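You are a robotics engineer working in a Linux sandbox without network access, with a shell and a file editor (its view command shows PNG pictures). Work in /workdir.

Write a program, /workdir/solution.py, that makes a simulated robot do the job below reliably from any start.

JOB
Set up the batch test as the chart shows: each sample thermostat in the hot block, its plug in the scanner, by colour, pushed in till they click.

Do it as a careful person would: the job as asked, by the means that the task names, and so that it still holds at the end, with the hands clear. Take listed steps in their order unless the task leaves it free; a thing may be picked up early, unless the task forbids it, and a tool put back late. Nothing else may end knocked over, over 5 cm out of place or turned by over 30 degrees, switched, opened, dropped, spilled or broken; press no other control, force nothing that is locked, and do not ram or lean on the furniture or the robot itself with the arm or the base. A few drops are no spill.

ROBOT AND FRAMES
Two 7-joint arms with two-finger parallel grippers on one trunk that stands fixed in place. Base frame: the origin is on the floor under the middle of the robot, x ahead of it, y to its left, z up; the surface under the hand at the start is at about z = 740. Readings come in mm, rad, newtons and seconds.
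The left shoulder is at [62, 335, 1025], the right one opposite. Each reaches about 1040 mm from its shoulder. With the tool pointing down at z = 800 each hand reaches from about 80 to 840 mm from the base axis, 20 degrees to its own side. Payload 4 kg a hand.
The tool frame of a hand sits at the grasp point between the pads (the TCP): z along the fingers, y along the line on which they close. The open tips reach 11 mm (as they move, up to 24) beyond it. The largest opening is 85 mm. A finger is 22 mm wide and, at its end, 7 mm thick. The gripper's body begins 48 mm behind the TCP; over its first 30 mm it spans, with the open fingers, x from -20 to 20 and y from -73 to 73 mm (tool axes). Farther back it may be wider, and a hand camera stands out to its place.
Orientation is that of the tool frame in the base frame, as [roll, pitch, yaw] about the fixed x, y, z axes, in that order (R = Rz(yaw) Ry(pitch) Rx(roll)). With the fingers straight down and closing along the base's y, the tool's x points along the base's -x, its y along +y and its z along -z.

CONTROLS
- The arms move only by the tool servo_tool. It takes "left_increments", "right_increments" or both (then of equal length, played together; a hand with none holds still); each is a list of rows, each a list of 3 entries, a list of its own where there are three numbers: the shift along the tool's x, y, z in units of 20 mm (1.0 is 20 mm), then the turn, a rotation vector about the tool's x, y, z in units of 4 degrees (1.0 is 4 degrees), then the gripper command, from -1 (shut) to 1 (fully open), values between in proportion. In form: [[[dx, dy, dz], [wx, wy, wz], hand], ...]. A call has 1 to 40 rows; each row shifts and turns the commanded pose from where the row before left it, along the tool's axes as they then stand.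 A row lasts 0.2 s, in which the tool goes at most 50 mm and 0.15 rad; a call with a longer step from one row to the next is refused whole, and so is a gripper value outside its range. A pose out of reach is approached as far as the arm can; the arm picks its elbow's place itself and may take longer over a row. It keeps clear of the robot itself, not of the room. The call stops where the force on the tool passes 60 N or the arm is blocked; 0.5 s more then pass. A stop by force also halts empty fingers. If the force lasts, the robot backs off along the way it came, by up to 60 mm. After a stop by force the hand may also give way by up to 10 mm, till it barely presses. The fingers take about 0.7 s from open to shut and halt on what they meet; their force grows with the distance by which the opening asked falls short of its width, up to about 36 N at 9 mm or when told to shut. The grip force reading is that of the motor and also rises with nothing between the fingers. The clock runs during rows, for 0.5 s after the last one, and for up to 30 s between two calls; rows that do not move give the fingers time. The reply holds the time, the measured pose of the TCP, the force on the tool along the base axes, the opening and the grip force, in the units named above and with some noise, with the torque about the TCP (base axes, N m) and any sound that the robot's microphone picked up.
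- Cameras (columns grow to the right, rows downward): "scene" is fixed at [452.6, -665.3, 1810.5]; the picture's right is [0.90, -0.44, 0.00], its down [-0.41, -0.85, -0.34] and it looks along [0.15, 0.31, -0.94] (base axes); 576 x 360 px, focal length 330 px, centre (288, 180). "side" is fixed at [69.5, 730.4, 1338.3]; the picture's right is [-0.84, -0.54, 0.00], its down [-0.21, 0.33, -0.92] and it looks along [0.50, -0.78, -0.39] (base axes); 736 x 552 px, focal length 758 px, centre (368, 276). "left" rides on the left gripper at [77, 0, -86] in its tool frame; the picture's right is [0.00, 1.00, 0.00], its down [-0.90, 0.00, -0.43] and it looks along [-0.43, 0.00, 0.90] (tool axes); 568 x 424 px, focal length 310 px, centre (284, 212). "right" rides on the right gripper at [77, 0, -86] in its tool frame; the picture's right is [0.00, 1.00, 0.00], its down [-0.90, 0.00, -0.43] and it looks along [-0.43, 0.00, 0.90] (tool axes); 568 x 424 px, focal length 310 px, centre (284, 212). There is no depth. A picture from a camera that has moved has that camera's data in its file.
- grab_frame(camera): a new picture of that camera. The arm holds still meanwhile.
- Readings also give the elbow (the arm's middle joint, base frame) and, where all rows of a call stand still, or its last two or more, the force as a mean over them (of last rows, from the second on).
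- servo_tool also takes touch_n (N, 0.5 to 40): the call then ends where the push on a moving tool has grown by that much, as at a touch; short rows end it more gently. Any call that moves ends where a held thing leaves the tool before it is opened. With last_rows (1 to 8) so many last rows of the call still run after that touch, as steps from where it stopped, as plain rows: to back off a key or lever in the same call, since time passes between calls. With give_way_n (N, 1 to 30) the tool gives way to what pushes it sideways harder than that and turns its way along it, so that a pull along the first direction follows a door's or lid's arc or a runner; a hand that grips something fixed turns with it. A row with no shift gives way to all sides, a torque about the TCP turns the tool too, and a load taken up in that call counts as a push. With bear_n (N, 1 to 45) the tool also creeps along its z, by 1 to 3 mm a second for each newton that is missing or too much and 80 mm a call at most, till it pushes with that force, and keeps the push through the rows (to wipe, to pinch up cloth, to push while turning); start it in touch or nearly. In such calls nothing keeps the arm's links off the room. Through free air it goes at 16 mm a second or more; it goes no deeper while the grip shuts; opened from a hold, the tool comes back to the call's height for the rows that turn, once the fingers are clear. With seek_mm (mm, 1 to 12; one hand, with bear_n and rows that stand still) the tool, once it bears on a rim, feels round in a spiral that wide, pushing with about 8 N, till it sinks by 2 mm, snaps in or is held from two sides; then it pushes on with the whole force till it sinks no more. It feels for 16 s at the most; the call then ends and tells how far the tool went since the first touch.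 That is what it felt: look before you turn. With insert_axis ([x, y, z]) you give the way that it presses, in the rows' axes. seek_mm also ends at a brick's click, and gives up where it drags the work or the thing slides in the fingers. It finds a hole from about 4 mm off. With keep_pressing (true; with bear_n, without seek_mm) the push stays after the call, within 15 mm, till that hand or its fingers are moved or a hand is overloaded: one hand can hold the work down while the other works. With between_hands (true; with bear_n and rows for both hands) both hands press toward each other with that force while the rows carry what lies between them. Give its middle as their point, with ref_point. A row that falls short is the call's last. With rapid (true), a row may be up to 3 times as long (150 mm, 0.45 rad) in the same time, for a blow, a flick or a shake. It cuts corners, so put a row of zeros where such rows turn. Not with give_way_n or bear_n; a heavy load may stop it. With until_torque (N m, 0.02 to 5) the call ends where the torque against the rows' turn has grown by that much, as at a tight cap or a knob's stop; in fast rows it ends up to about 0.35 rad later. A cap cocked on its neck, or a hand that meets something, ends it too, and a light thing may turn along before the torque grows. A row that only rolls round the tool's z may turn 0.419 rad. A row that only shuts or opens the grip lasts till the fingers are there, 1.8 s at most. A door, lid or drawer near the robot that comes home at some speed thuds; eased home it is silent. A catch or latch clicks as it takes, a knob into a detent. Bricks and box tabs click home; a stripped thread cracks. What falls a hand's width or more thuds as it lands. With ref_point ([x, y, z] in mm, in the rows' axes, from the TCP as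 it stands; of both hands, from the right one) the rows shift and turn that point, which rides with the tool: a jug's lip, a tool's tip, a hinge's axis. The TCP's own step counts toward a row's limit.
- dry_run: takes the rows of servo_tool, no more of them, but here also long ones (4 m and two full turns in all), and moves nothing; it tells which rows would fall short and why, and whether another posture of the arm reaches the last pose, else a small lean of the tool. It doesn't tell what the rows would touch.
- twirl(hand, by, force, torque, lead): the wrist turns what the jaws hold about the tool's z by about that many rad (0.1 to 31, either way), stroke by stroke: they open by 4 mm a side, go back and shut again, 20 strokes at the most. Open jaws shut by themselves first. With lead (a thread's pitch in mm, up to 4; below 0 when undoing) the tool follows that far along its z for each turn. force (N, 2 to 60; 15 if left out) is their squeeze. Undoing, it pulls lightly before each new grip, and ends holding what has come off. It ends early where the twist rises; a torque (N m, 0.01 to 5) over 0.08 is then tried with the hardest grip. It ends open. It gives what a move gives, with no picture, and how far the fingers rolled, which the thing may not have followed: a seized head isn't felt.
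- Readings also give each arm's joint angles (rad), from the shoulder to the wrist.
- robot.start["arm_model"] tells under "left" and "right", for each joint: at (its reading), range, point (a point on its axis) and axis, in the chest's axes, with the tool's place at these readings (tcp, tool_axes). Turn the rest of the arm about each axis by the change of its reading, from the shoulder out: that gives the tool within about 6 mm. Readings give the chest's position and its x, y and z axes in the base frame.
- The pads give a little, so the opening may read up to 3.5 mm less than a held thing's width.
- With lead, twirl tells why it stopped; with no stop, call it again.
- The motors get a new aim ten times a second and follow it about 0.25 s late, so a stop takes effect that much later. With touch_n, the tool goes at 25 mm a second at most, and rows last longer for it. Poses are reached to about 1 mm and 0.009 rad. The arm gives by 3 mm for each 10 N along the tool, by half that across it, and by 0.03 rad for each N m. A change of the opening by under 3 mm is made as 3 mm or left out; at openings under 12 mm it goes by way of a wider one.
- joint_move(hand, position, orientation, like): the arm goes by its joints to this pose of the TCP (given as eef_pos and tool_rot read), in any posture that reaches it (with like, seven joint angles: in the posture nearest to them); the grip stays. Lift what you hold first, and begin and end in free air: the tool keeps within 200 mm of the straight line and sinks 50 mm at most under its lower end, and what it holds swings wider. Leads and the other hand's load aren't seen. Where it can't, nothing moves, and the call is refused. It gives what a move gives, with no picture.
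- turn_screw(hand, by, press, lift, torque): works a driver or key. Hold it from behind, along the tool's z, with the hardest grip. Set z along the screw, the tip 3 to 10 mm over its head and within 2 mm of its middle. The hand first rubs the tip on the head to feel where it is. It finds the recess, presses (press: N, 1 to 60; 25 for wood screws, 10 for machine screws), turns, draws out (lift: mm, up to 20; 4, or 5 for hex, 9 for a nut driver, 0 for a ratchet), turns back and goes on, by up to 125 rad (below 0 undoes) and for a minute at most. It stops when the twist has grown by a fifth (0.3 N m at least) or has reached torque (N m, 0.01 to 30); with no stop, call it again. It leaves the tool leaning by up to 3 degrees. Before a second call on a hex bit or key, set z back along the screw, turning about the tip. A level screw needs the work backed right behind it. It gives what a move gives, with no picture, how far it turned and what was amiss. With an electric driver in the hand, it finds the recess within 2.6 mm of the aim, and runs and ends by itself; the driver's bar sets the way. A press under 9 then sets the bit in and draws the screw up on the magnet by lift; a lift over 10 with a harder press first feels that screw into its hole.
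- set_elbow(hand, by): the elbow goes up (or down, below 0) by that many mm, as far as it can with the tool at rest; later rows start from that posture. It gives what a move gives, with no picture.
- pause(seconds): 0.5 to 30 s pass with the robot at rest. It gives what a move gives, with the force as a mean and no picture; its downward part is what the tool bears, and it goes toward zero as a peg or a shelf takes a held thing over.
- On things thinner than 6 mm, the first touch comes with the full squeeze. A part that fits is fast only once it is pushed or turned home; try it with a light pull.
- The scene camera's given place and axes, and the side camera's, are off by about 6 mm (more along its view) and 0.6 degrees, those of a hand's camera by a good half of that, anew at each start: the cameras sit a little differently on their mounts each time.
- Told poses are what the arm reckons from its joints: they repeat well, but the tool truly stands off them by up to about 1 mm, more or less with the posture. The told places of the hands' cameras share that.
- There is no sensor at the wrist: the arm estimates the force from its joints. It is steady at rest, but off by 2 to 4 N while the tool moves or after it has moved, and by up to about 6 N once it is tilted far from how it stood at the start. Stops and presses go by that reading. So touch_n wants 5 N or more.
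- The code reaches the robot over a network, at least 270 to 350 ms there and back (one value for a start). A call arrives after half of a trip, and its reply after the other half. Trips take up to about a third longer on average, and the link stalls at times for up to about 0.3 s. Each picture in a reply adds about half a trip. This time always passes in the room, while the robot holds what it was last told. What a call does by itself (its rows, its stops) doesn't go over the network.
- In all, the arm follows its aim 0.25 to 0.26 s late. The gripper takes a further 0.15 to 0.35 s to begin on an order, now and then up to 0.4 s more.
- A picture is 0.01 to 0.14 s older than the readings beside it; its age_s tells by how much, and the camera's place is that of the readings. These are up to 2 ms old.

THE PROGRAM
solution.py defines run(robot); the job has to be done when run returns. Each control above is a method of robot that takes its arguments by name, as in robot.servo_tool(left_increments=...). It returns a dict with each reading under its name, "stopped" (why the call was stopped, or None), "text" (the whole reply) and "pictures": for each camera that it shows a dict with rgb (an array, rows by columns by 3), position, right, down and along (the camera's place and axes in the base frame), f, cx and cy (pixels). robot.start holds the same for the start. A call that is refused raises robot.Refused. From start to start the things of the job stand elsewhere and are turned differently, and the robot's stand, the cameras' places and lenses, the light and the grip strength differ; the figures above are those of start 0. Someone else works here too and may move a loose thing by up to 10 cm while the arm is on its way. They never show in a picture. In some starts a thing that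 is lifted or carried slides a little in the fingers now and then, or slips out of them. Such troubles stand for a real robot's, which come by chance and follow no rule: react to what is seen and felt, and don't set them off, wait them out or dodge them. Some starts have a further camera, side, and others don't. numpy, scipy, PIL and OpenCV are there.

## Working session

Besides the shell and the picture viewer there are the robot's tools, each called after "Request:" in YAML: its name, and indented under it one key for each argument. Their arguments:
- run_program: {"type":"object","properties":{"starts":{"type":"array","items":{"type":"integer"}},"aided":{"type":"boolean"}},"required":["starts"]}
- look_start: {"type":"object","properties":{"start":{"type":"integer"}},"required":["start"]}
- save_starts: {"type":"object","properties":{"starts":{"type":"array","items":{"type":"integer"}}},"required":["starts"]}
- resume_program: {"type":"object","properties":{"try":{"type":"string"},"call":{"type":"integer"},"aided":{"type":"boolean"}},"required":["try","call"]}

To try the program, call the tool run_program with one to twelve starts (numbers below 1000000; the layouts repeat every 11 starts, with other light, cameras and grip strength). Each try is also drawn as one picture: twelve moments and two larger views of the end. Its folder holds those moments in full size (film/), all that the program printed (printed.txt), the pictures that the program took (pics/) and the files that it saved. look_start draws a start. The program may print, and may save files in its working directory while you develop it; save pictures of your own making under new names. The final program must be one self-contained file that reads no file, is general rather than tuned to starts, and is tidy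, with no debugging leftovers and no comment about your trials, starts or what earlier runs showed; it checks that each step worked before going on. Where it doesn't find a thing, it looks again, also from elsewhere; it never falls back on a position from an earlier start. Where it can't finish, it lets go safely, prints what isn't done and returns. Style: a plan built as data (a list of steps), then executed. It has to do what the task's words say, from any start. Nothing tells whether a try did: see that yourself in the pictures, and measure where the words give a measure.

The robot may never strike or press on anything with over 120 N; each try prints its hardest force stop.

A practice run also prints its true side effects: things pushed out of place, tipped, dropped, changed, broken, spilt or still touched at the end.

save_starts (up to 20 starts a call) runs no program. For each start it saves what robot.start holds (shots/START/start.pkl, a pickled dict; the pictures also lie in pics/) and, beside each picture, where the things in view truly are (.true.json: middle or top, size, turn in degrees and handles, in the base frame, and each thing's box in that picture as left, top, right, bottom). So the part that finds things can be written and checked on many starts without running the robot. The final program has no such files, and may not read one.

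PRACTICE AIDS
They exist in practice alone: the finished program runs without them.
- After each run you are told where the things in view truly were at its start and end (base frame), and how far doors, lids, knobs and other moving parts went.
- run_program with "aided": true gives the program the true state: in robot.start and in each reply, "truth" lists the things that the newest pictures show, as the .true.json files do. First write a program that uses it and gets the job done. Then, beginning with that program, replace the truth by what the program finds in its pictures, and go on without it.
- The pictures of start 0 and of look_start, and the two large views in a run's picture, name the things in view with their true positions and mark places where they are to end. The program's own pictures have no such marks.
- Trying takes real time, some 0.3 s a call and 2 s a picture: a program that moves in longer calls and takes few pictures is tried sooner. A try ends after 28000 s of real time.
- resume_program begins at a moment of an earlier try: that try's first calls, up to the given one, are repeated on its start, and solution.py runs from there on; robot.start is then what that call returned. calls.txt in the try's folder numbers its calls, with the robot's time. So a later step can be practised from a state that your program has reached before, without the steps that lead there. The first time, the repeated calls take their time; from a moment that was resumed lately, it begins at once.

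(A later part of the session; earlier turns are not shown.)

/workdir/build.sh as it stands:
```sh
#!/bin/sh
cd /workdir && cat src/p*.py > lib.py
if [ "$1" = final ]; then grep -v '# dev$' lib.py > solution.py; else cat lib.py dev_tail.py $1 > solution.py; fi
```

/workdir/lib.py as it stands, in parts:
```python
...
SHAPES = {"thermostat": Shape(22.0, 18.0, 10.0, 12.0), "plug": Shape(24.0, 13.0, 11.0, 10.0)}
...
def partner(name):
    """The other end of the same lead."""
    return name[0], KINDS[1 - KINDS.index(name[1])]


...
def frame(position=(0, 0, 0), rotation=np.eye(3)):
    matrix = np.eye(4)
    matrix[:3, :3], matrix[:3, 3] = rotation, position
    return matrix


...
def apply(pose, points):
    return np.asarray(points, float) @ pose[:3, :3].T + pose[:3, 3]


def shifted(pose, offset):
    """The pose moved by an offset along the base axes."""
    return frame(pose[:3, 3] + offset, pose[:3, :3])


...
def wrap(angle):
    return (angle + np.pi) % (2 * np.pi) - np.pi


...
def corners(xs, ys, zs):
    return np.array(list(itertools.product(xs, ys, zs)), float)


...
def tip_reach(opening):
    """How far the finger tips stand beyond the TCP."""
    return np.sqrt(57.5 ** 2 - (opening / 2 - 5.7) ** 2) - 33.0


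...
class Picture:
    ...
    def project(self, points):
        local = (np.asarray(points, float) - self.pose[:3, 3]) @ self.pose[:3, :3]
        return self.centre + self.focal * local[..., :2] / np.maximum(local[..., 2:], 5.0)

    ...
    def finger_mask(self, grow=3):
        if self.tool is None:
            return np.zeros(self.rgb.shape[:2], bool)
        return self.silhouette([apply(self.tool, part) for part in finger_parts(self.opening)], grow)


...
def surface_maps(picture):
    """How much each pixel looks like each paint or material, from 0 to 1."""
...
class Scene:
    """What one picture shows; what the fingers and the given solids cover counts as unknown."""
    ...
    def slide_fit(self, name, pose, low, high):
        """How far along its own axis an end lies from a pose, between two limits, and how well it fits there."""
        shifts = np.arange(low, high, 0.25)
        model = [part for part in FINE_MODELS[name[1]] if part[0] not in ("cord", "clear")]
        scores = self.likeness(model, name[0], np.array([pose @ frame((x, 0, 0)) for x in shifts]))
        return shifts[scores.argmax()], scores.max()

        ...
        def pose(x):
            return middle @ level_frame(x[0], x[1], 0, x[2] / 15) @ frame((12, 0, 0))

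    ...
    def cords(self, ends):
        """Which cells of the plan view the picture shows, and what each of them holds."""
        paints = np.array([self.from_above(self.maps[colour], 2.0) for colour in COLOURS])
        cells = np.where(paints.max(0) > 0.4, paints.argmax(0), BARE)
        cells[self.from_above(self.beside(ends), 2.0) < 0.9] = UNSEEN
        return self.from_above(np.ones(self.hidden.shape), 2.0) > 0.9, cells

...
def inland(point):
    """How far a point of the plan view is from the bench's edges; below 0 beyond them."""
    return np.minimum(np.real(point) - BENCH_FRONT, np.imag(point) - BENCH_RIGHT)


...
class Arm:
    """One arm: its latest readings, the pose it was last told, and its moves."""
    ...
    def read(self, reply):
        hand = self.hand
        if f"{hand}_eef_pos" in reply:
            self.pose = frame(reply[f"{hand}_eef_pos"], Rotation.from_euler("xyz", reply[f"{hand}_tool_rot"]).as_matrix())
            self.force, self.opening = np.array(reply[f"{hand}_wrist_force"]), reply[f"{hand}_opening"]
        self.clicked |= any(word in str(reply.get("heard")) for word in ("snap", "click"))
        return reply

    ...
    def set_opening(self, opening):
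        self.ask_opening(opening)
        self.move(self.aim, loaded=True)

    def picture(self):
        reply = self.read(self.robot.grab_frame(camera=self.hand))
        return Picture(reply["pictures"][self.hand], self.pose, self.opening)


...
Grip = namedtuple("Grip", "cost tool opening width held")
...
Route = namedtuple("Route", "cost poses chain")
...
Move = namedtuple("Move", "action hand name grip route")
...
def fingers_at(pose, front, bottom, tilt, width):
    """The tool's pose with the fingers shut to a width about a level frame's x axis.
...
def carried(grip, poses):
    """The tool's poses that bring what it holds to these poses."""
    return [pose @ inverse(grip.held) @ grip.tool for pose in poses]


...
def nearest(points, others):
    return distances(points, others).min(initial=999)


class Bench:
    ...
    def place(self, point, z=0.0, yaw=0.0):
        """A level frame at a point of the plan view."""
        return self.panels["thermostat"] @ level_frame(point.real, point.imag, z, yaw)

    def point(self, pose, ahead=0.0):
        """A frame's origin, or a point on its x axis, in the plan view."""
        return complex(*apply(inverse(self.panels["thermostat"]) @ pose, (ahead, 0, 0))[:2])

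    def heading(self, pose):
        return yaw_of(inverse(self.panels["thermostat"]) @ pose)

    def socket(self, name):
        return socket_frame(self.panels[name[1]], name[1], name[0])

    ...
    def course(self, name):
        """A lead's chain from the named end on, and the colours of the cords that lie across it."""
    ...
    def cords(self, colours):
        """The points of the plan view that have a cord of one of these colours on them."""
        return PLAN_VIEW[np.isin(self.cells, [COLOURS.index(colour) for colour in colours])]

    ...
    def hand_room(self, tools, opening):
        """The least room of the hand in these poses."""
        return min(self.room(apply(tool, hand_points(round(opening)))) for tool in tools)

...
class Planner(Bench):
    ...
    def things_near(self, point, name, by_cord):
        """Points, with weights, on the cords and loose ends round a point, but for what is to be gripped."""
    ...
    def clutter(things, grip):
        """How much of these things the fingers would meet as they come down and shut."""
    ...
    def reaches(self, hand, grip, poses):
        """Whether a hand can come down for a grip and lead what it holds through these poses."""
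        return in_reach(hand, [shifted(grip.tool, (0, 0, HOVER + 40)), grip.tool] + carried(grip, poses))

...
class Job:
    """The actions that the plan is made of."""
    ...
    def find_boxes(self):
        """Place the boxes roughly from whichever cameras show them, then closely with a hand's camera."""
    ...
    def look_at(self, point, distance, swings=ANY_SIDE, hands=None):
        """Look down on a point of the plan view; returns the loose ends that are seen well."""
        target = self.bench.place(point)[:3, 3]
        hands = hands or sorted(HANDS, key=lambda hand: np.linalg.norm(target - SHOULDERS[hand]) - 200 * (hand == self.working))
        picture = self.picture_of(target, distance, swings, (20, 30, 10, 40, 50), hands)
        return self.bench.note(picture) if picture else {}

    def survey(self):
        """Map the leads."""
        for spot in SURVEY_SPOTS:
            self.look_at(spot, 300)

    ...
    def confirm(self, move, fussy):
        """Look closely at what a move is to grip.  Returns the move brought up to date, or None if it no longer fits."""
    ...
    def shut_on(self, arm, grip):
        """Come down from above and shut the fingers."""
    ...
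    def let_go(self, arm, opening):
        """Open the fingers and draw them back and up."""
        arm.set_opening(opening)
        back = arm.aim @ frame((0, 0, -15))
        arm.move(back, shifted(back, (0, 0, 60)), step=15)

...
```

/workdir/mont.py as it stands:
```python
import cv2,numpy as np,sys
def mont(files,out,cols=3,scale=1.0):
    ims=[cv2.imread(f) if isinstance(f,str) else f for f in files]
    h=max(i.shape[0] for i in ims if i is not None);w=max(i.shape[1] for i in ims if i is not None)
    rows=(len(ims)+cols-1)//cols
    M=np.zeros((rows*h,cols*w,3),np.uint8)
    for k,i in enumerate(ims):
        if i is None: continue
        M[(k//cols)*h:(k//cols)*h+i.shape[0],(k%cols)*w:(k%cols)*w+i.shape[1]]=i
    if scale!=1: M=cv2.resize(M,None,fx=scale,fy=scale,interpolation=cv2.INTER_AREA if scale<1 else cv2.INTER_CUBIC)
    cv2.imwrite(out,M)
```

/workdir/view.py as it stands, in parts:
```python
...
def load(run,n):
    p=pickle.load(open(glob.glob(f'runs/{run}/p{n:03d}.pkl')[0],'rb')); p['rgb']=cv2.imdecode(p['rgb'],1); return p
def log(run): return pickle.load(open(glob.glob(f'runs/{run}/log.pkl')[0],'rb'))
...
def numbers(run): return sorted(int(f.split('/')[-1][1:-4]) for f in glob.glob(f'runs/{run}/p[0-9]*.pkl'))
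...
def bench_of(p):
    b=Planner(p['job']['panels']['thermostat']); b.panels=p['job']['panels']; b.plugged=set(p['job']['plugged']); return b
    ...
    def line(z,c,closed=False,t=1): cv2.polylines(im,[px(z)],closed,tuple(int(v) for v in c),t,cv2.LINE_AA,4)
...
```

View /workdir/v/a.png

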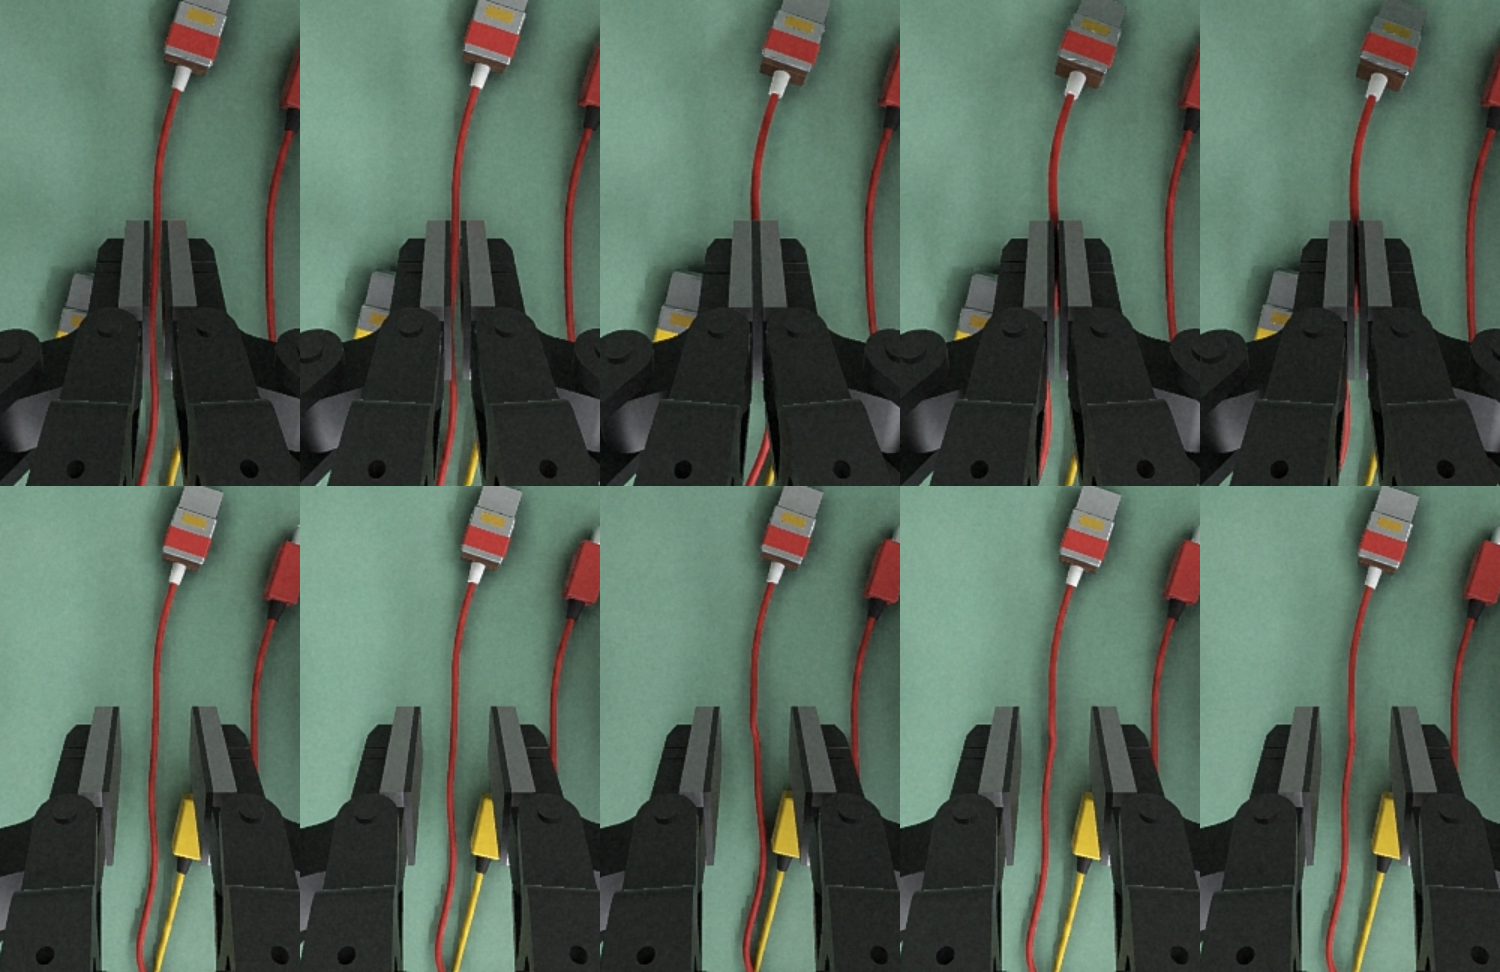

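```bash
cd /workdir && cat > x_pinch.py <<'EOF'


def run(robot):
    from PIL import Image
    rng = np.random.default_rng(1)
    job = Job(robot); job.find_boxes(); job.survey(); b = job.bench
    count = 0
    def clings(arm, colour):
        nonlocal count
        arm.set_opening(16)
        a = arm.picture(); arm.set_opening(85); c = arm.picture()
        free = ~(a.finger_mask(6) | c.finger_mask(6))
        ma, mc = (surface_maps(p)[colour] for p in (a, c))
        moved = int(np.sum(free & (mc > 0.6) & (cv2.dilate(ma, np.ones((7, 7), np.uint8)) < 0.2)))
        Image.fromarray(np.hstack([a.rgb, c.rgb]).astype(np.uint8)).save(f"peek{count:02d}.png"); count += 1
        return moved
    out = []
    for i in range(28):
        tilt = (3, 10, 25, 40)[i % 4]
        for _ in range(200):
            colour = rng.choice(["green", "white", "yellow", "red", "blue"]); name = (colour, "plug")
            if name not in b.ends and partner(name) not in b.ends: continue
            chain = b.course(name)[0]; link = rng.integers(5, 26)
            along = np.angle(chain[link - 1] - chain[link + 1]); along = wrap(2 * along) / 2 + rng.uniform(-.3, .3)
            held = b.place(chain[link], 0, along)
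            grip = Grip(0, fingers_at(held, 17, -0.6, np.radians(tilt), 0), 24, 0, held)
            pull = np.exp(1j * along) * 60 * (1 if chain[link].real < -120 else -1)
            poses = [shifted(held, (0, 0, 18)), b.place(chain[link] + pull, 18, along), b.place(chain[link] + pull, 3, along)]
            hands = [h for h in job.hands() if b.reaches(h, grip, poses)]
            if hands and inland(chain[link]) > 20 and nearest(chain[link], b.cords([colour])) < 3 and b.hand_room([grip.tool] + carried(grip, poses), 24) > 10 and b.clutter(b.things_near(chain[link], name, True), grip) < 1:
                break
        move = job.confirm(Move("draw", hands[0], name, grip, Route(0, poses, chain)), False)
        if move is None: continue
        arm, grip = job.arms[move.hand], move.grip
        try:
            job.shut_on(arm, grip)
        except Trouble as t:
            out.append(f"{tilt}:{t}"); continue
        reads = [arm.opening]
        while reads[-1] < 0.6 and len(reads) < 3 and i >= 14:
            arm.set_opening(14); arm.set_opening(0); reads.append(arm.opening)
        arm.move(*carried(grip, poses), step=12)
        after = arm.opening
        job.let_go(arm, 16)
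        moved = [clings(arm, colour)]
        if moved[-1] > 60:
            arm.set_opening(0); moved.append(clings(arm, colour))
        if moved[-1] > 60:
            low = carried(grip, poses)[-1]
            arm.set_opening(16); arm.move(shifted(low, (0, 0, 10)), step=15); arm.move(shifted(low, (0, 0, -5)), step=3, touch_n=6)
            arm.set_opening(50); job.let_go(arm, 50); moved.append(clings(arm, colour))
        out.append(f"{tilt}{colour[0]}:{reads}>{after} m{moved} #{count - 1}")
        job.look_at(chain[link] + pull, 300)
    open("out.txt", "w").write("\n".join(out))
EOF
./build.sh x_pinch.py
```

```text
(no output)
```

Request:
run_program:
  starts: [4,12]

```text
start 4: the program ran to its end; ended at 919 s after 574 calls; force stops 0; side effects: none; picture: runs/016_start4/film.png
truly, at the start (base frame, mm): red test lead middle [732.0, 305.0, 742.0]; red sample thermostat middle [830.0, 346.0, 745.0], turned -58.0 degrees; red test plug middle [852.0, 308.0, 745.0], turned -58.0 degrees; orange test lead middle [645.0, 6.0, 742.0]; orange sample thermostat middle [634.0, 228.0, 745.0], turned 0.0 degrees; orange test plug middle [660.0, -217.0, 745.0], turned -177.0 degrees; yellow test lead middle [624.0, 479.0, 742.0]; yellow sample thermostat middle [739.0, 477.0, 745.0], turned -102.0 degrees; yellow test plug middle [728.0, 435.0, 745.0], turned -102.0 degrees; green test lead middle [595.0, -422.0, 742.0]; green sample thermostat middle [706.0, -382.0, 745.0], turned -81.0 degrees; green test plug middle [711.0, -425.0, 745.0], turned -81.0 degrees; blue test lead middle [639.0, 7.0, 742.0]; blue sample thermostat middle [684.0, 229.0, 745.0], turned -12.0 degrees; blue test plug middle [591.0, -213.0, 745.0], turned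 168.0 degrees; white test lead middle [663.0, -303.0, 742.0]
truly, at the end (base frame, mm): red test lead middle [637.0, 273.0, 742.0]; red sample thermostat middle [738.0, 318.0, 745.0], turned -59.0 degrees; red test plug middle [753.0, 298.0, 745.0], turned -68.0 degrees; orange test lead middle [646.0, 5.0, 742.0]; orange sample thermostat middle [637.0, 227.0, 745.0], turned -1.0 degrees; orange test plug middle [660.0, -217.0, 745.0], turned -177.0 degrees; yellow test lead middle [602.0, 534.0, 742.0]; yellow sample thermostat middle [689.0, 515.0, 745.0], turned -157.0 degrees; yellow test plug middle [683.0, 464.0, 745.0], turned -115.0 degrees; green test lead middle [642.0, -467.0, 741.0]; green sample thermostat middle [730.0, -377.0, 745.0], turned -97.0 degrees; green test plug middle [675.0, -425.0, 745.0], turned 1.0 degrees; blue test lead middle [659.0, -34.0, 743.0]; blue sample thermostat middle [675.0, 171.0, 745.0], turned -7.0 degrees; blue test plug middle [593.0, -205.0, 745.0], turned 156.0 degrees; white test lead middle [612.0, -242.0, 744.0]
 calibration right {'thermostat': 34, 'plug': 47} 0.2 [ 1.4  3.4  1.1  3.3 -1.5  2.4] [array([ 7.2434e+02,  1.5453e+02,  7.3994e+02, -2.9000e-01]), array([ 7.2448e+02, -1.2547e+02,  7.3994e+02, -2.7000e-01])]
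 calibration left {'thermostat': 70, 'plug': 47} 0.23 [ 2.3  2.4 -0.4  8.   0.6 -2.7] [array([ 7.2450e+02,  1.5433e+02,  7.3997e+02, -4.4000e-01]), array([ 7.2458e+02, -1.2561e+02,  7.3997e+02, -4.2000e-01])]

start 12: the program ran to its end; ended at 891 s after 562 calls; force stops 0; side effects: none; picture: runs/016_start12/film.png
truly, at the start (base frame, mm): red test lead middle [515.0, 223.0, 740.0]; red sample thermostat middle [633.0, 240.0, 745.0], turned -92.0 degrees; red test plug middle [629.0, 197.0, 745.0], turned -92.0 degrees; orange test lead middle [688.0, -82.0, 742.0]; orange sample thermostat middle [681.0, 144.0, 745.0], turned 2.0 degrees; orange test plug middle [694.0, -307.0, 745.0], turned -178.0 degrees; yellow test lead middle [559.0, 350.0, 742.0]; yellow sample thermostat middle [673.0, 361.0, 745.0], turned -95.0 degrees; yellow test plug middle [667.0, 317.0, 745.0], turned -95.0 degrees; green test lead middle [646.0, -565.0, 742.0]; green sample thermostat middle [723.0, -475.0, 745.0], turned -51.0 degrees; green test plug middle [749.0, -510.0, 745.0], turned -51.0 degrees; blue test lead middle [591.0, -74.0, 742.0]; blue sample thermostat middle [625.0, 150.0, 745.0], turned -9.0 degrees; blue test plug middle [556.0, -297.0, 745.0], turned 171.0 degrees; white test lead middle [665.0, -428.0, 742.0]
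truly, at the end (base frame, mm): red test lead middle [603.0, 206.0, 743.0]; red sample thermostat middle [693.0, 236.0, 745.0], turned -106.0 degrees; red test plug middle [728.0, 207.0, 745.0], turned -76.0 degrees; orange test lead middle [688.0, -82.0, 742.0]; orange sample thermostat middle [681.0, 144.0, 745.0], turned 2.0 degrees; orange test plug middle [694.0, -307.0, 745.0], turned -178.0 degrees; yellow test lead middle [586.0, 356.0, 742.0]; yellow sample thermostat middle [700.0, 336.0, 745.0], turned -147.0 degrees; yellow test plug middle [667.0, 317.0, 745.0], turned -91.0 degrees; green test lead middle [615.0, -569.0, 742.0]; green sample thermostat middle [720.0, -489.0, 745.0], turned -93.0 degrees; green test plug middle [702.0, -549.0, 745.0], turned -44.0 degrees; blue test lead middle [552.0, 122.0, 743.0]; blue sample thermostat middle [615.0, 184.0, 745.0], turned -11.0 degrees; blue test plug middle [585.0, -29.0, 745.0], turned -173.0 degrees; white test lead middle [611.0, -290.0, 742.0]
 calibration right {'thermostat': 33, 'plug': 48} 0.45 [-1.6  3.2  3.1  6.7  1.7 -0.9] [array([ 7.2438e+02,  5.4900e+01,  7.3902e+02, -3.1000e-01]), array([ 7.2464e+02, -2.2486e+02,  7.3902e+02, -2.7000e-01])]
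 calibration left {'thermostat': 72, 'plug': 48} 0.38 [-1.3  1.8  3.8  3.8  6.1  0.2] [array([ 7.2458e+02,  5.4660e+01,  7.3943e+02, -2.0000e-02]), array([ 7.2481e+02, -2.2499e+02,  7.3943e+02, -2.0000e-02])]
```

```bash
cd /workdir && paste runs/016_start4/out.txt runs/016_start12/out.txt | expand -t 50
```

```text
3y:[0.3]>0.3 m[0] #0                              3g:[1.2]>1.2 m[0] #0
10g:[0.9]>0.9 m[0] #1                             10w:[0.9]>0.9 m[0] #1
25w:[0.3]>0.3 m[0] #2                             25w:[0.9]>0.9 m[0] #2
40w:[0.3]>0.3 m[0] #3                             40b:[0.9]>0.9 m[0] #3
3r:[1.5]>1.5 m[0] #4                              3b:[1.5]>1.5 m[0] #4
10b:[0.9]>0.9 m[0] #5                             10b:[1.2]>1.2 m[0] #5
25g:[0.9]>0.9 m[0] #6                             25g:[0.9]>0.9 m[0] #6
40b:[1.2]>0.9 m[0] #7                             40r:[0.9]>0.9 m[0] #7
3g:[1.2]>1.2 m[0] #8                              3w:[1.5]>1.5 m[0] #8
10y:[1.5]>1.5 m[0] #9                             10r:[1.2]>1.2 m[0] #9
25w:[0.3]>0.3 m[0] #10                            25w:[0.9]>0.9 m[0] #10
40y:[1.2]>1.2 m[5] #11                            40y:[1.2]>1.2 m[0] #11
3y:[1.5]>1.5 m[0] #12                             3b:[1.5]>1.5 m[0] #12
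10w:[1.5]>1.5 m[0] #13                            10y:[1.2]>1.2 m[0] #13
25y:[1.5]>1.5 m[0] #14                            25w:[0.9]>0.9 m[0] #14
40g:[1.2]>1.2 m[0] #15                            40w:[0.9]>0.9 m[0] #15
3g:[1.5]>1.5 m[0] #16                             3g:[1.5]>1.5 m[0] #16
10w:[0.9]>0.9 m[0] #17                            10b:[0.9]>0.9 m[0] #17
25y:[0.9]>0.9 m[0] #18                            25w:[1.2]>0.9 m[0] #18
40y:[0.3, 0.3, 0.3]>0.3 m[0] #19                  40b:[0.9]>0.9 m[0] #19
3y:[1.5]>1.5 m[0] #20                             3r:[1.2]>1.2 m[0] #20
10y:[1.5]>1.5 m[0] #21                            10b:[0.9]>0.9 m[0] #21
25g:[0.3, 0.9]>1.2 m[0] #22                       25y:[0.9]>0.9 m[0] #22
40r:[1.2]>1.2 m[0] #23                            40y:[0.9]>0.9 m[0] #23
3g:[1.5]>1.5 m[0] #24                             3b:[1.5]>1.5 m[0] #24
10y:[1.2]>1.2 m[0] #25                            10w:[1.5]>1.5 m[0] #25
25r:[1.2]>1.2 m[0] #26                            25y:[0.3, 0.3, 0.9]>0.9 m[0] #26
40y:[0.9]>0.9 m[0] #27                            40y:[1.2]>1.2 m[0] #27
```

```bash
cd /workdir && cat > x_peek.py <<'EOF'


def run(robot):
    from PIL import Image
    robot.start.update(robot.pause(seconds=0.5))
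    arm = Arm(robot, "right")
    k = 0
    def clings(arm, colour):
        nonlocal k
        arm.set_opening(16)
        a = arm.picture(); arm.set_opening(85); c = arm.picture()
        free = ~(a.finger_mask(6) | c.finger_mask(6))
        ma, mc = (surface_maps(p)[colour] for p in (a, c))
        Image.fromarray(c.rgb.astype(np.uint8)).save(f"peek{k:02d}.png"); k += 1
        return int(np.sum(free & (mc > 0.6) & (cv2.dilate(ma, np.ones((7, 7), np.uint8)) < 0.2)))
    print("start", clings(arm, "red"))
    high = arm.aim
    arm.set_opening(0); print(arm.opening); print("shut in air", clings(arm, "red"))
    low = shifted(high, (0, 0, 740 + 26.5 - high[2, 3]))
    arm.set_opening(16); arm.move(shifted(low, (0, 0, 10)), step=15); print(arm.move(shifted(low, (0, 0, -4)), step=3, touch_n=8), arm.pose[2, 3])
    arm.move(high, step=15); print("touch", clings(arm, "red"))
    arm.set_opening(16); arm.move(shifted(low, (0, 0, 10)), step=15); print(arm.move(shifted(low, (0, 0, -4)), step=3, touch_n=8), arm.pose[2, 3])
    arm.set_opening(50)
    arm.move(high, step=15); print("wipe", clings(arm, "red"))
EOF
./build.sh x_peek.py; grep -v "  push" runs/013_start8/dev.txt | sed -n '/yellow.*thermostat.*draw (-22+413/,+26p' | cut -c1-230
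```

```text
  ('yellow', 'thermostat') plan right draw (-22+413j) heading 58 tilt 40 opening 24 cost 2.1 route 2.30 [-140.+213.j] z 18
   .301 picture right plug_in/line_up/confirm/picture_from None
   .311 picture right plug_in/draw/relay/look_at None
plug_in yellow thermostat: the fingers met something on the way down
 order Step(action='plug_in', arguments=(('yellow', 'thermostat'),), failures=1) []
  ('yellow', 'thermostat') plan right draw (-22+414j) heading 55 tilt 40 opening 24 cost 2.1 route 2.86 [-175.+214.j] z 18
   .314 picture right plug_in/line_up/confirm/picture_from None
  relaid None 0.0 [-2.5  1.7  1.4]
   .327 picture right plug_in/draw/relay/look_at None
  ('yellow', 'thermostat') plan right take_home (9+307j) heading 74 tilt 25 opening 60 cost 9.8 route 0.00 [ -18.+307.j -120.+322.j -120. +21.j] z 130
   .330 picture right plug_in/line_up/confirm/picture_from None
   .341 picture right plug_in/take_home/look_at/picture_of None
plug_in yellow thermostat: the fingers shut to 0.0 mm on it
 order Step(action='plug_in', arguments=(('yellow', 'thermostat'),), failures=2) []
  ('yellow', 'thermostat') plan right take_home (6+311j) heading 76 tilt 25 opening 60 cost 9.8 route 0.00 [ -19.+311.j -120.+326.j -120. +21.j] z 130
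   .344 picture right plug_in/line_up/confirm/picture_from None
   .355 picture right plug_in/take_home/look_at/picture_of None
plug_in yellow thermostat: the fingers shut to 0.0 mm on it
 order Step(action='plug_in', arguments=(('yellow', 'plug'),), failures=0) []
  ('yellow', 'plug') plan right take_home (5+276j) heading 33 tilt 20 opening 27 cost 1.5 route 1.83 [ -26.+281.j -120.+296.j -119.-261.j] z 130
   .358 picture right plug_in/line_up/confirm/picture_from None
   .368 picture right plug_in/take_home/carry/picture None
  in hand 0.0 0.5 13.2 [-1.   1.2  2. ]
   .377 servo_tool right plug_in/take_home/insert/press/move 586.4 [458.1, -537.1, 812.0] 12.8 [-13.4, 11.8, 2.2] None snap
   .383 picture right plug_in/depth/depths/picture_of None
 depths plug {'yellow': (-0.25, 0.45)}
 order Step(action='inspect', arguments=(), failures=0) []
```

Request:
resume_program:
  try: "013_start3"
  call: 280

```text
start 3: the program ran to its end; ended at 479 s after 27 calls; force stops 0; side effects: bt red wire is still touched; picture: runs/017_start3/film.png
truly, at the start (base frame, mm): red test lead middle [802.0, -247.0, 742.0]; red sample thermostat middle [892.0, -329.0, 745.0], turned -153.0 degrees; red test plug middle [852.0, -347.0, 745.0], turned -153.0 degrees; orange test lead middle [491.0, -441.0, 742.0]; orange sample thermostat middle [648.0, -279.0, 745.0], turned -44.0 degrees; orange test plug middle [333.0, -603.0, 745.0], turned 136.0 degrees; yellow test lead middle [765.0, -139.0, 742.0]; yellow sample thermostat middle [843.0, -223.0, 745.0], turned -148.0 degrees; yellow test plug middle [805.0, -245.0, 745.0], turned -148.0 degrees; green test lead middle [208.0, -795.0, 742.0]; green sample thermostat middle [321.0, -832.0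, 745.0], turned -118.0 degrees; green test plug middle [298.0, -869.0, 745.0], turned -118.0 degrees; blue test lead middle [435.0, -386.0, 742.0]; blue sample thermostat middle [610.0, -242.0, 745.0], turned -50.0 degrees; blue test plug middle [261.0, -529.0, 745.0], turned 129.0 degrees; white test lead middle [287.0, -652.0, 742.0]
truly, at the end (base frame, mm): red test lead middle [729.0, -171.0, 767.0]; red sample thermostat middle [691.0, -89.0, 756.0], turned -155.0 degrees; red test plug middle [839.0, -327.0, 745.0], turned -153.0 degrees; orange test lead middle [533.0, -391.0, 755.0]; orange sample thermostat middle [699.0, -319.0, 785.0], turned -135.0 degrees; orange test plug middle [494.0, -520.0, 785.0], turned -135.0 degrees; yellow test lead middle [761.0, -139.0, 742.0]; yellow sample thermostat middle [841.0, -219.0, 745.0], turned -157.0 degrees; yellow test plug middle [805.0, -245.0, 745.0], turned -148.0 degrees; green test lead middle [496.0, -431.0, 767.0]; green sample thermostat middle [639.0, -379.0, 785.0], turned -135.0 degrees; green test plug middle [441.0, -574.0, 785.0], turned -135.0 degrees; blue test lead middle [466.0, -432.0, 754.0]; blue sample thermostat middle [609.0, -409.0, 785.0], turned -134.0 degrees; blue test plug middle [413.0, -600.0, 785.0], turned -135.0 degrees; white test lead middle [447.0, -494.0, 770.0]
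start 1448
0.0
shut in air 1397
None 766.3
touch 1309
None 766.7
wipe 1050
```

```bash
cd /workdir && python - <<'EOF'
s=open('x_peek.py').read()
i=s.index('    print("start"')
s=s[:i]+'''    high = arm.aim
    low = shifted(high, (0, 0, 740 + 26.5 - high[2, 3]))
    def down(d):
        arm.set_opening(16); arm.move(shifted(low, (0, 0, 10)), step=15); arm.move(shifted(low, (0, 0, -d)), step=3, loaded=True); print(arm.force, arm.pose[2, 3])
    down(3); arm.set_opening(0); print(arm.opening); arm.set_opening(16); arm.move(high, step=15)
    m = clings(arm, "red"); print("pinch on bench", m)
    if m > 60:
        down(4); arm.move(shifted(arm.aim, 25 * arm.aim[:3, 0] * (1, 1, 0)), step=5, loaded=True); arm.move(high, step=15)
        m = clings(arm, "red"); print("drag forward", m)
    if m > 60:
        down(4); arm.move(shifted(arm.aim, -25 * arm.aim[:3, 1]), step=5, loaded=True); arm.move(high, step=15)
        m = clings(arm, "red"); print("drag inward", m)
    if m > 60:
        arm.move(shifted(high, (0, 0, 30)), high, shifted(high, (0, 0, 40)), high, step=45)
        m = clings(arm, "red"); print("shake", m)
'''
open('x_peek.py','w').write(s)
EOF
./build.sh x_peek.py; python view.py 013_start8 314 327 330 341 344 355
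```

```text
(no output)
```

Request:
resume_program:
  try: "013_start3"
  call: 280

```text
start 3: the program ran to its end; ended at 488 s after 34 calls; force stops 0; side effects: bt red wire is still touched; picture: runs/018_start3/film.png
truly, at the start (base frame, mm): red test lead middle [802.0, -247.0, 742.0]; red sample thermostat middle [892.0, -329.0, 745.0], turned -153.0 degrees; red test plug middle [852.0, -347.0, 745.0], turned -153.0 degrees; orange test lead middle [491.0, -441.0, 742.0]; orange sample thermostat middle [648.0, -279.0, 745.0], turned -44.0 degrees; orange test plug middle [333.0, -603.0, 745.0], turned 136.0 degrees; yellow test lead middle [765.0, -139.0, 742.0]; yellow sample thermostat middle [843.0, -223.0, 745.0], turned -148.0 degrees; yellow test plug middle [805.0, -245.0, 745.0], turned -148.0 degrees; green test lead middle [208.0, -795.0, 742.0]; green sample thermostat middle [321.0, -832.0, 745.0], turned -118.0 degrees; green test plug middle [298.0, -869.0, 745.0], turned -118.0 degrees; blue test lead middle [435.0, -386.0, 742.0]; blue sample thermostat middle [610.0, -242.0, 745.0], turned -50.0 degrees; blue test plug middle [261.0, -529.0, 745.0], turned 129.0 degrees; white test lead middle [287.0, -652.0, 742.0]
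truly, at the end (base frame, mm): red test lead middle [729.0, -167.0, 770.0]; red sample thermostat middle [696.0, -85.0, 758.0], turned -99.0 degrees; red test plug middle [836.0, -322.0, 745.0], turned -153.0 degrees; orange test lead middle [533.0, -391.0, 755.0]; orange sample thermostat middle [699.0, -319.0, 785.0], turned -135.0 degrees; orange test plug middle [494.0, -520.0, 785.0], turned -135.0 degrees; yellow test lead middle [764.0, -143.0, 742.0]; yellow sample thermostat middle [845.0, -227.0, 745.0], turned -159.0 degrees; yellow test plug middle [805.0, -245.0, 745.0], turned -148.0 degrees; green test lead middle [496.0, -431.0, 767.0]; green sample thermostat middle [639.0, -379.0, 785.0], turned -135.0 degrees; green test plug middle [441.0, -574.0, 785.0], turned -135.0 degrees; blue test lead middle [466.0, -432.0, 754.0]; blue sample thermostat middle [609.0, -409.0, 785.0], turned -134.0 degrees; blue test plug middle [413.0, -600.0, 785.0], turned -135.0 degrees; white test lead middle [447.0, -494.0, 770.0]
[ 0.4 -0.8  3. ] 766.7
0.8
pinch on bench 1362
[-0.2  2.5 16.1] 777.8
drag forward 1728
[ 0.9  1.3 10.8] 772.8
drag inward 1211
shake 910
```

View /workdir/v/a.png

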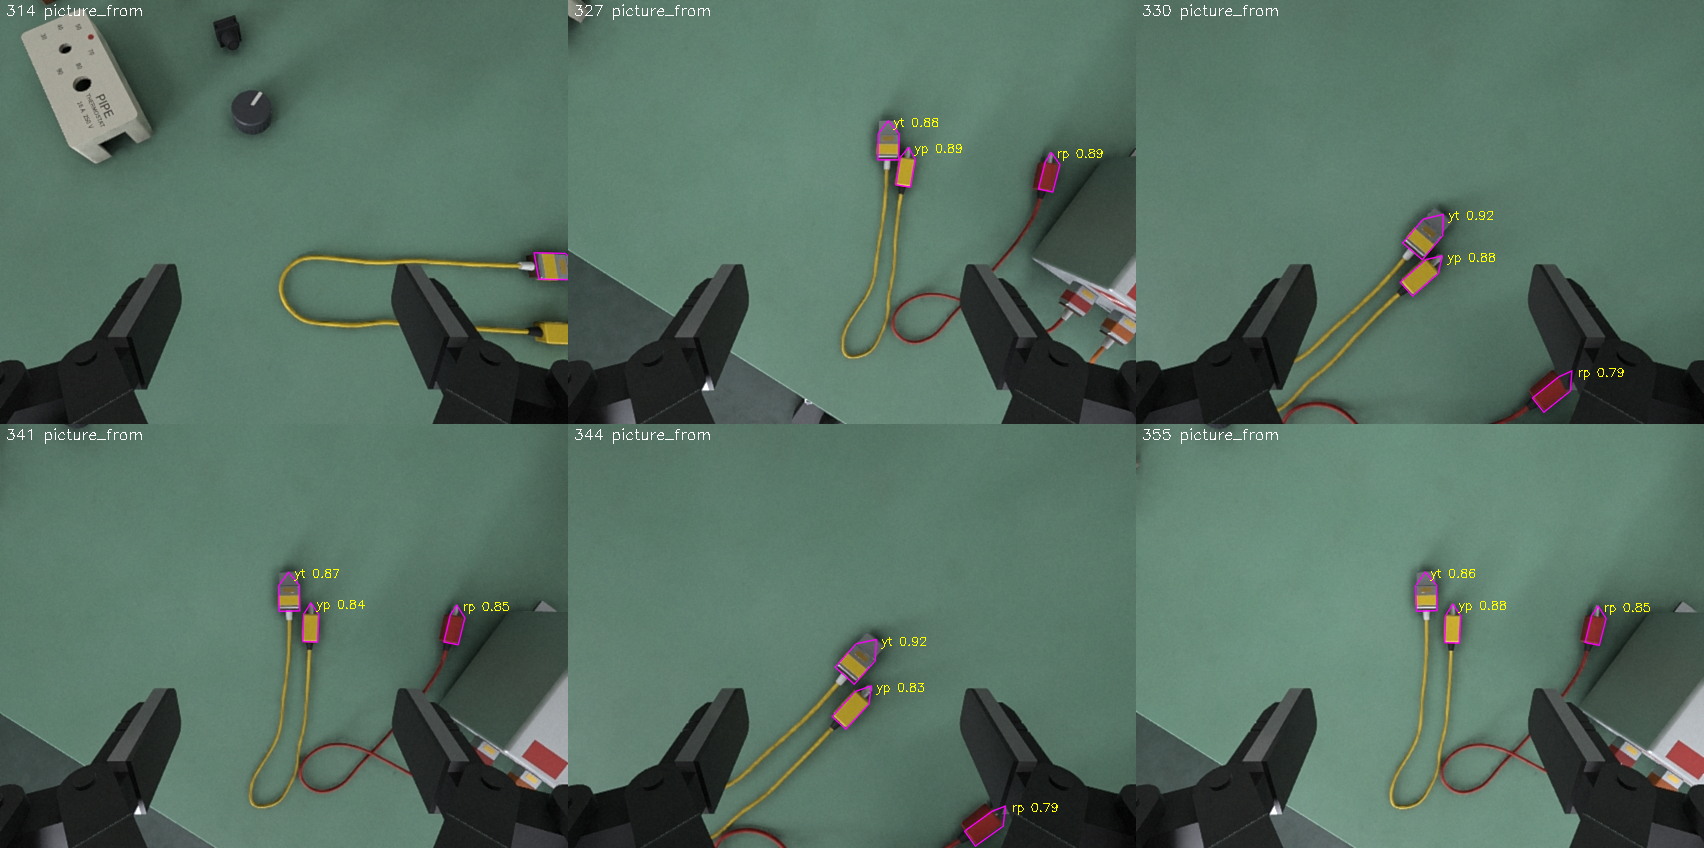

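```bash
cd /workdir && cat > lg.py <<'EOF'
"""lg.py RUN from to : calls with readings in panel coordinates"""
from view import *
run=sys.argv[1]; L=log(run); a,b=int(sys.argv[2]),int(sys.argv[3])
n=max(k for k in numbers(run) if k<=max(b,numbers(run)[12])); B=bench_of(load(run,n))
for e in L[a-1:b]:
    n,name,names,k,r=e
    if name in('dry_run','grab_frame'): print(n,name,'/'.join(names[-3:])); continue
    h=k.get('hand') or ('left' if 'left_increments' in k else 'right')
    P=frame(r[h+'_eef_pos'],Rotation.from_euler('xyz',r[h+'_tool_rot']).as_matrix()); o=r[h+'_opening']
    tip=apply(P,corners((-11,11),(-o/2,o/2),(tip_reach(o),)))
    print(n,h[0],'/'.join(names[-3:]),np.round(B.point(P),1),'z %.1f low %.1f'%(P[2,3],tip[:,2].min()-740),'hd %.0f tilt %.0f'%(np.degrees(B.heading(P)),np.degrees(np.arccos(-P[2,2]))),'op',o,np.round(B.panels['plug'][:3,:3].T@r[h+'_wrist_force'],1),str(r['stopped'])[:60] if r['stopped'] else '',r.get('heard') or '')
EOF
python lg.py 013_start8 302 308; python lg.py 013_start8 331 338; python lg.py 013_start8 315 322
```

```text
302 dry_run plug_in/line_up/can_follow
303 dry_run plug_in/line_up/can_follow
304 r shut_on/set_opening/move (-24.9+407.4j) z 848.4 low 82.8 hd 58 tilt 40 op 24.4 [-3.7  0.4 -1. ]  
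305 r relay/shut_on/move (-26.5+408.4j) z 785.1 low 19.6 hd 58 tilt 40 op 24.4 [-3.   0.9  0.4]  
306 r relay/shut_on/move (-27.2+408j) z 767.9 low 2.4 hd 58 tilt 40 op 24.4 [-3.   0.1 -0.7]  
307 r let_go/set_opening/move (-26.7+408.2j) z 768.0 low 3.2 hd 58 tilt 40 op 36.4 [-3.   0.6 -0.6]  
308 r relay/let_go/move (-31.9+399.4j) z 839.6 low 74.8 hd 58 tilt 40 op 36.4 [-3.3  1.4 -2.2]  
331 dry_run plug_in/line_up/can_follow
332 dry_run plug_in/line_up/can_follow
333 r shut_on/set_opening/move (2.4+284.9j) z 855.7 low 93.7 hd 74 tilt 25 op 60.4 [-2.   1.2 -1.7]  
334 r pick_up/shut_on/move (2.2+284.2j) z 785.3 low 23.4 hd 74 tilt 25 op 60.4 [-0.6 -0.2 -0.6]  
335 r pick_up/shut_on/move (1.4+285.1j) z 769.4 low 7.5 hd 74 tilt 25 op 60.4 [-1.9  0.5 -0.9]  
336 r shut_on/set_opening/move (2.7+285.6j) z 774.6 low 8.0 hd 74 tilt 25 op 0.0 [-2.6 -1.1  4.1]  
337 r let_go/set_opening/move (3+285.9j) z 774.3 low 12.4 hd 74 tilt 25 op 60.4 [-2.3  0.9  0.1]  
338 r take_home/let_go/move (0.2+278.1j) z 843.2 low 81.3 hd 74 tilt 25 op 60.4 [-2.6 -0.2 -0.1]  
315 dry_run plug_in/line_up/can_follow
316 dry_run plug_in/line_up/can_follow
317 r shut_on/set_opening/move (-25.2+408.4j) z 850.7 low 85.1 hd 55 tilt 40 op 24.4 [-5.1  0.3 -0.1]  
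318 r relay/shut_on/move (-26.4+409.4j) z 782.2 low 16.6 hd 55 tilt 40 op 24.4 [-3.3  1.4  0.3]  
319 r relay/shut_on/move (-26.9+410.1j) z 766.0 low 0.4 hd 55 tilt 40 op 24.4 [-3.5  0.9  0.4]  
320 r shut_on/set_opening/move (-27+408.9j) z 766.0 low 0.4 hd 55 tilt 40 op 0.0 [-3.   1.6  1. ]  
321 r draw/relay/move (-179.9+209.5j) z 782.7 low 17.1 hd 40 tilt 40 op 0.0 [-3.  -0.6  1.4]  
322 r draw/relay/move (-171.5+222j) z 767.8 low 2.2 hd 40 tilt 40 op 0.0 [-4.   0.9  0.7]  
```

```bash
cd /workdir && cat > t15.py <<'EOF'
from view import *
run=sys.argv[1]; name=(sys.argv[2],sys.argv[3]); L=log(run); ims=[]
for n in map(int,sys.argv[4:]):
    pic,p=picture(run,n,L); b=bench_of(p); sc=Scene(pic,b.panels['thermostat']); so=b.socket(name)
    d,s=sc.slide_fit(name,so,-13,3)
    c=pic.project(apply(so,(-12,0,0))).astype(int); k=6
    im=cv2.resize(pic.rgb[c[1]-40:c[1]+40,c[0]-40:c[0]+40,::-1].astype(np.uint8),None,fx=k,fy=k,interpolation=cv2.INTER_CUBIC)
    sh=SHAPES[name[1]]
    for x,col in((0,(255,0,255)),):
        q=(pic.project(apply(so,corners((x-sh.length,x),(-sh.width/2,sh.width/2),(-sh.height/2,sh.height/2))))-(c-40)+.5)*k-.5
        for i,j in itertools.combinations(range(8),2):
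            if bin(i^j).count('1')==1: cv2.line(im,tuple(q[i].round().astype(int)),tuple(q[j].round().astype(int)),col,1)
    cv2.putText(im,'%d %s %.2f %.2f'%(n,p['hand'],d,s),(5,20),0,.6,(0,0,0),2); ims.append(im)
mont(ims,'v/a.png',3)
EOF
grep -B1 "depths plug.*blue" runs/013_start3/dev.txt | grep picture | cut -c1-30; python t15.py 013_start3 blue plug $(grep -B1 "depths plug.*blue" runs/013_start3/dev.txt | grep picture | sed 's/ *\.\([0-9]*\) .*/\1/')
```

```text
   .90 picture right plug_in/d
   .489 picture right inspect/
   .530 picture left plug_in/d
   .533 picture left plug_in/d
   .569 picture right plug_in/
   .575 picture right inspect/
```

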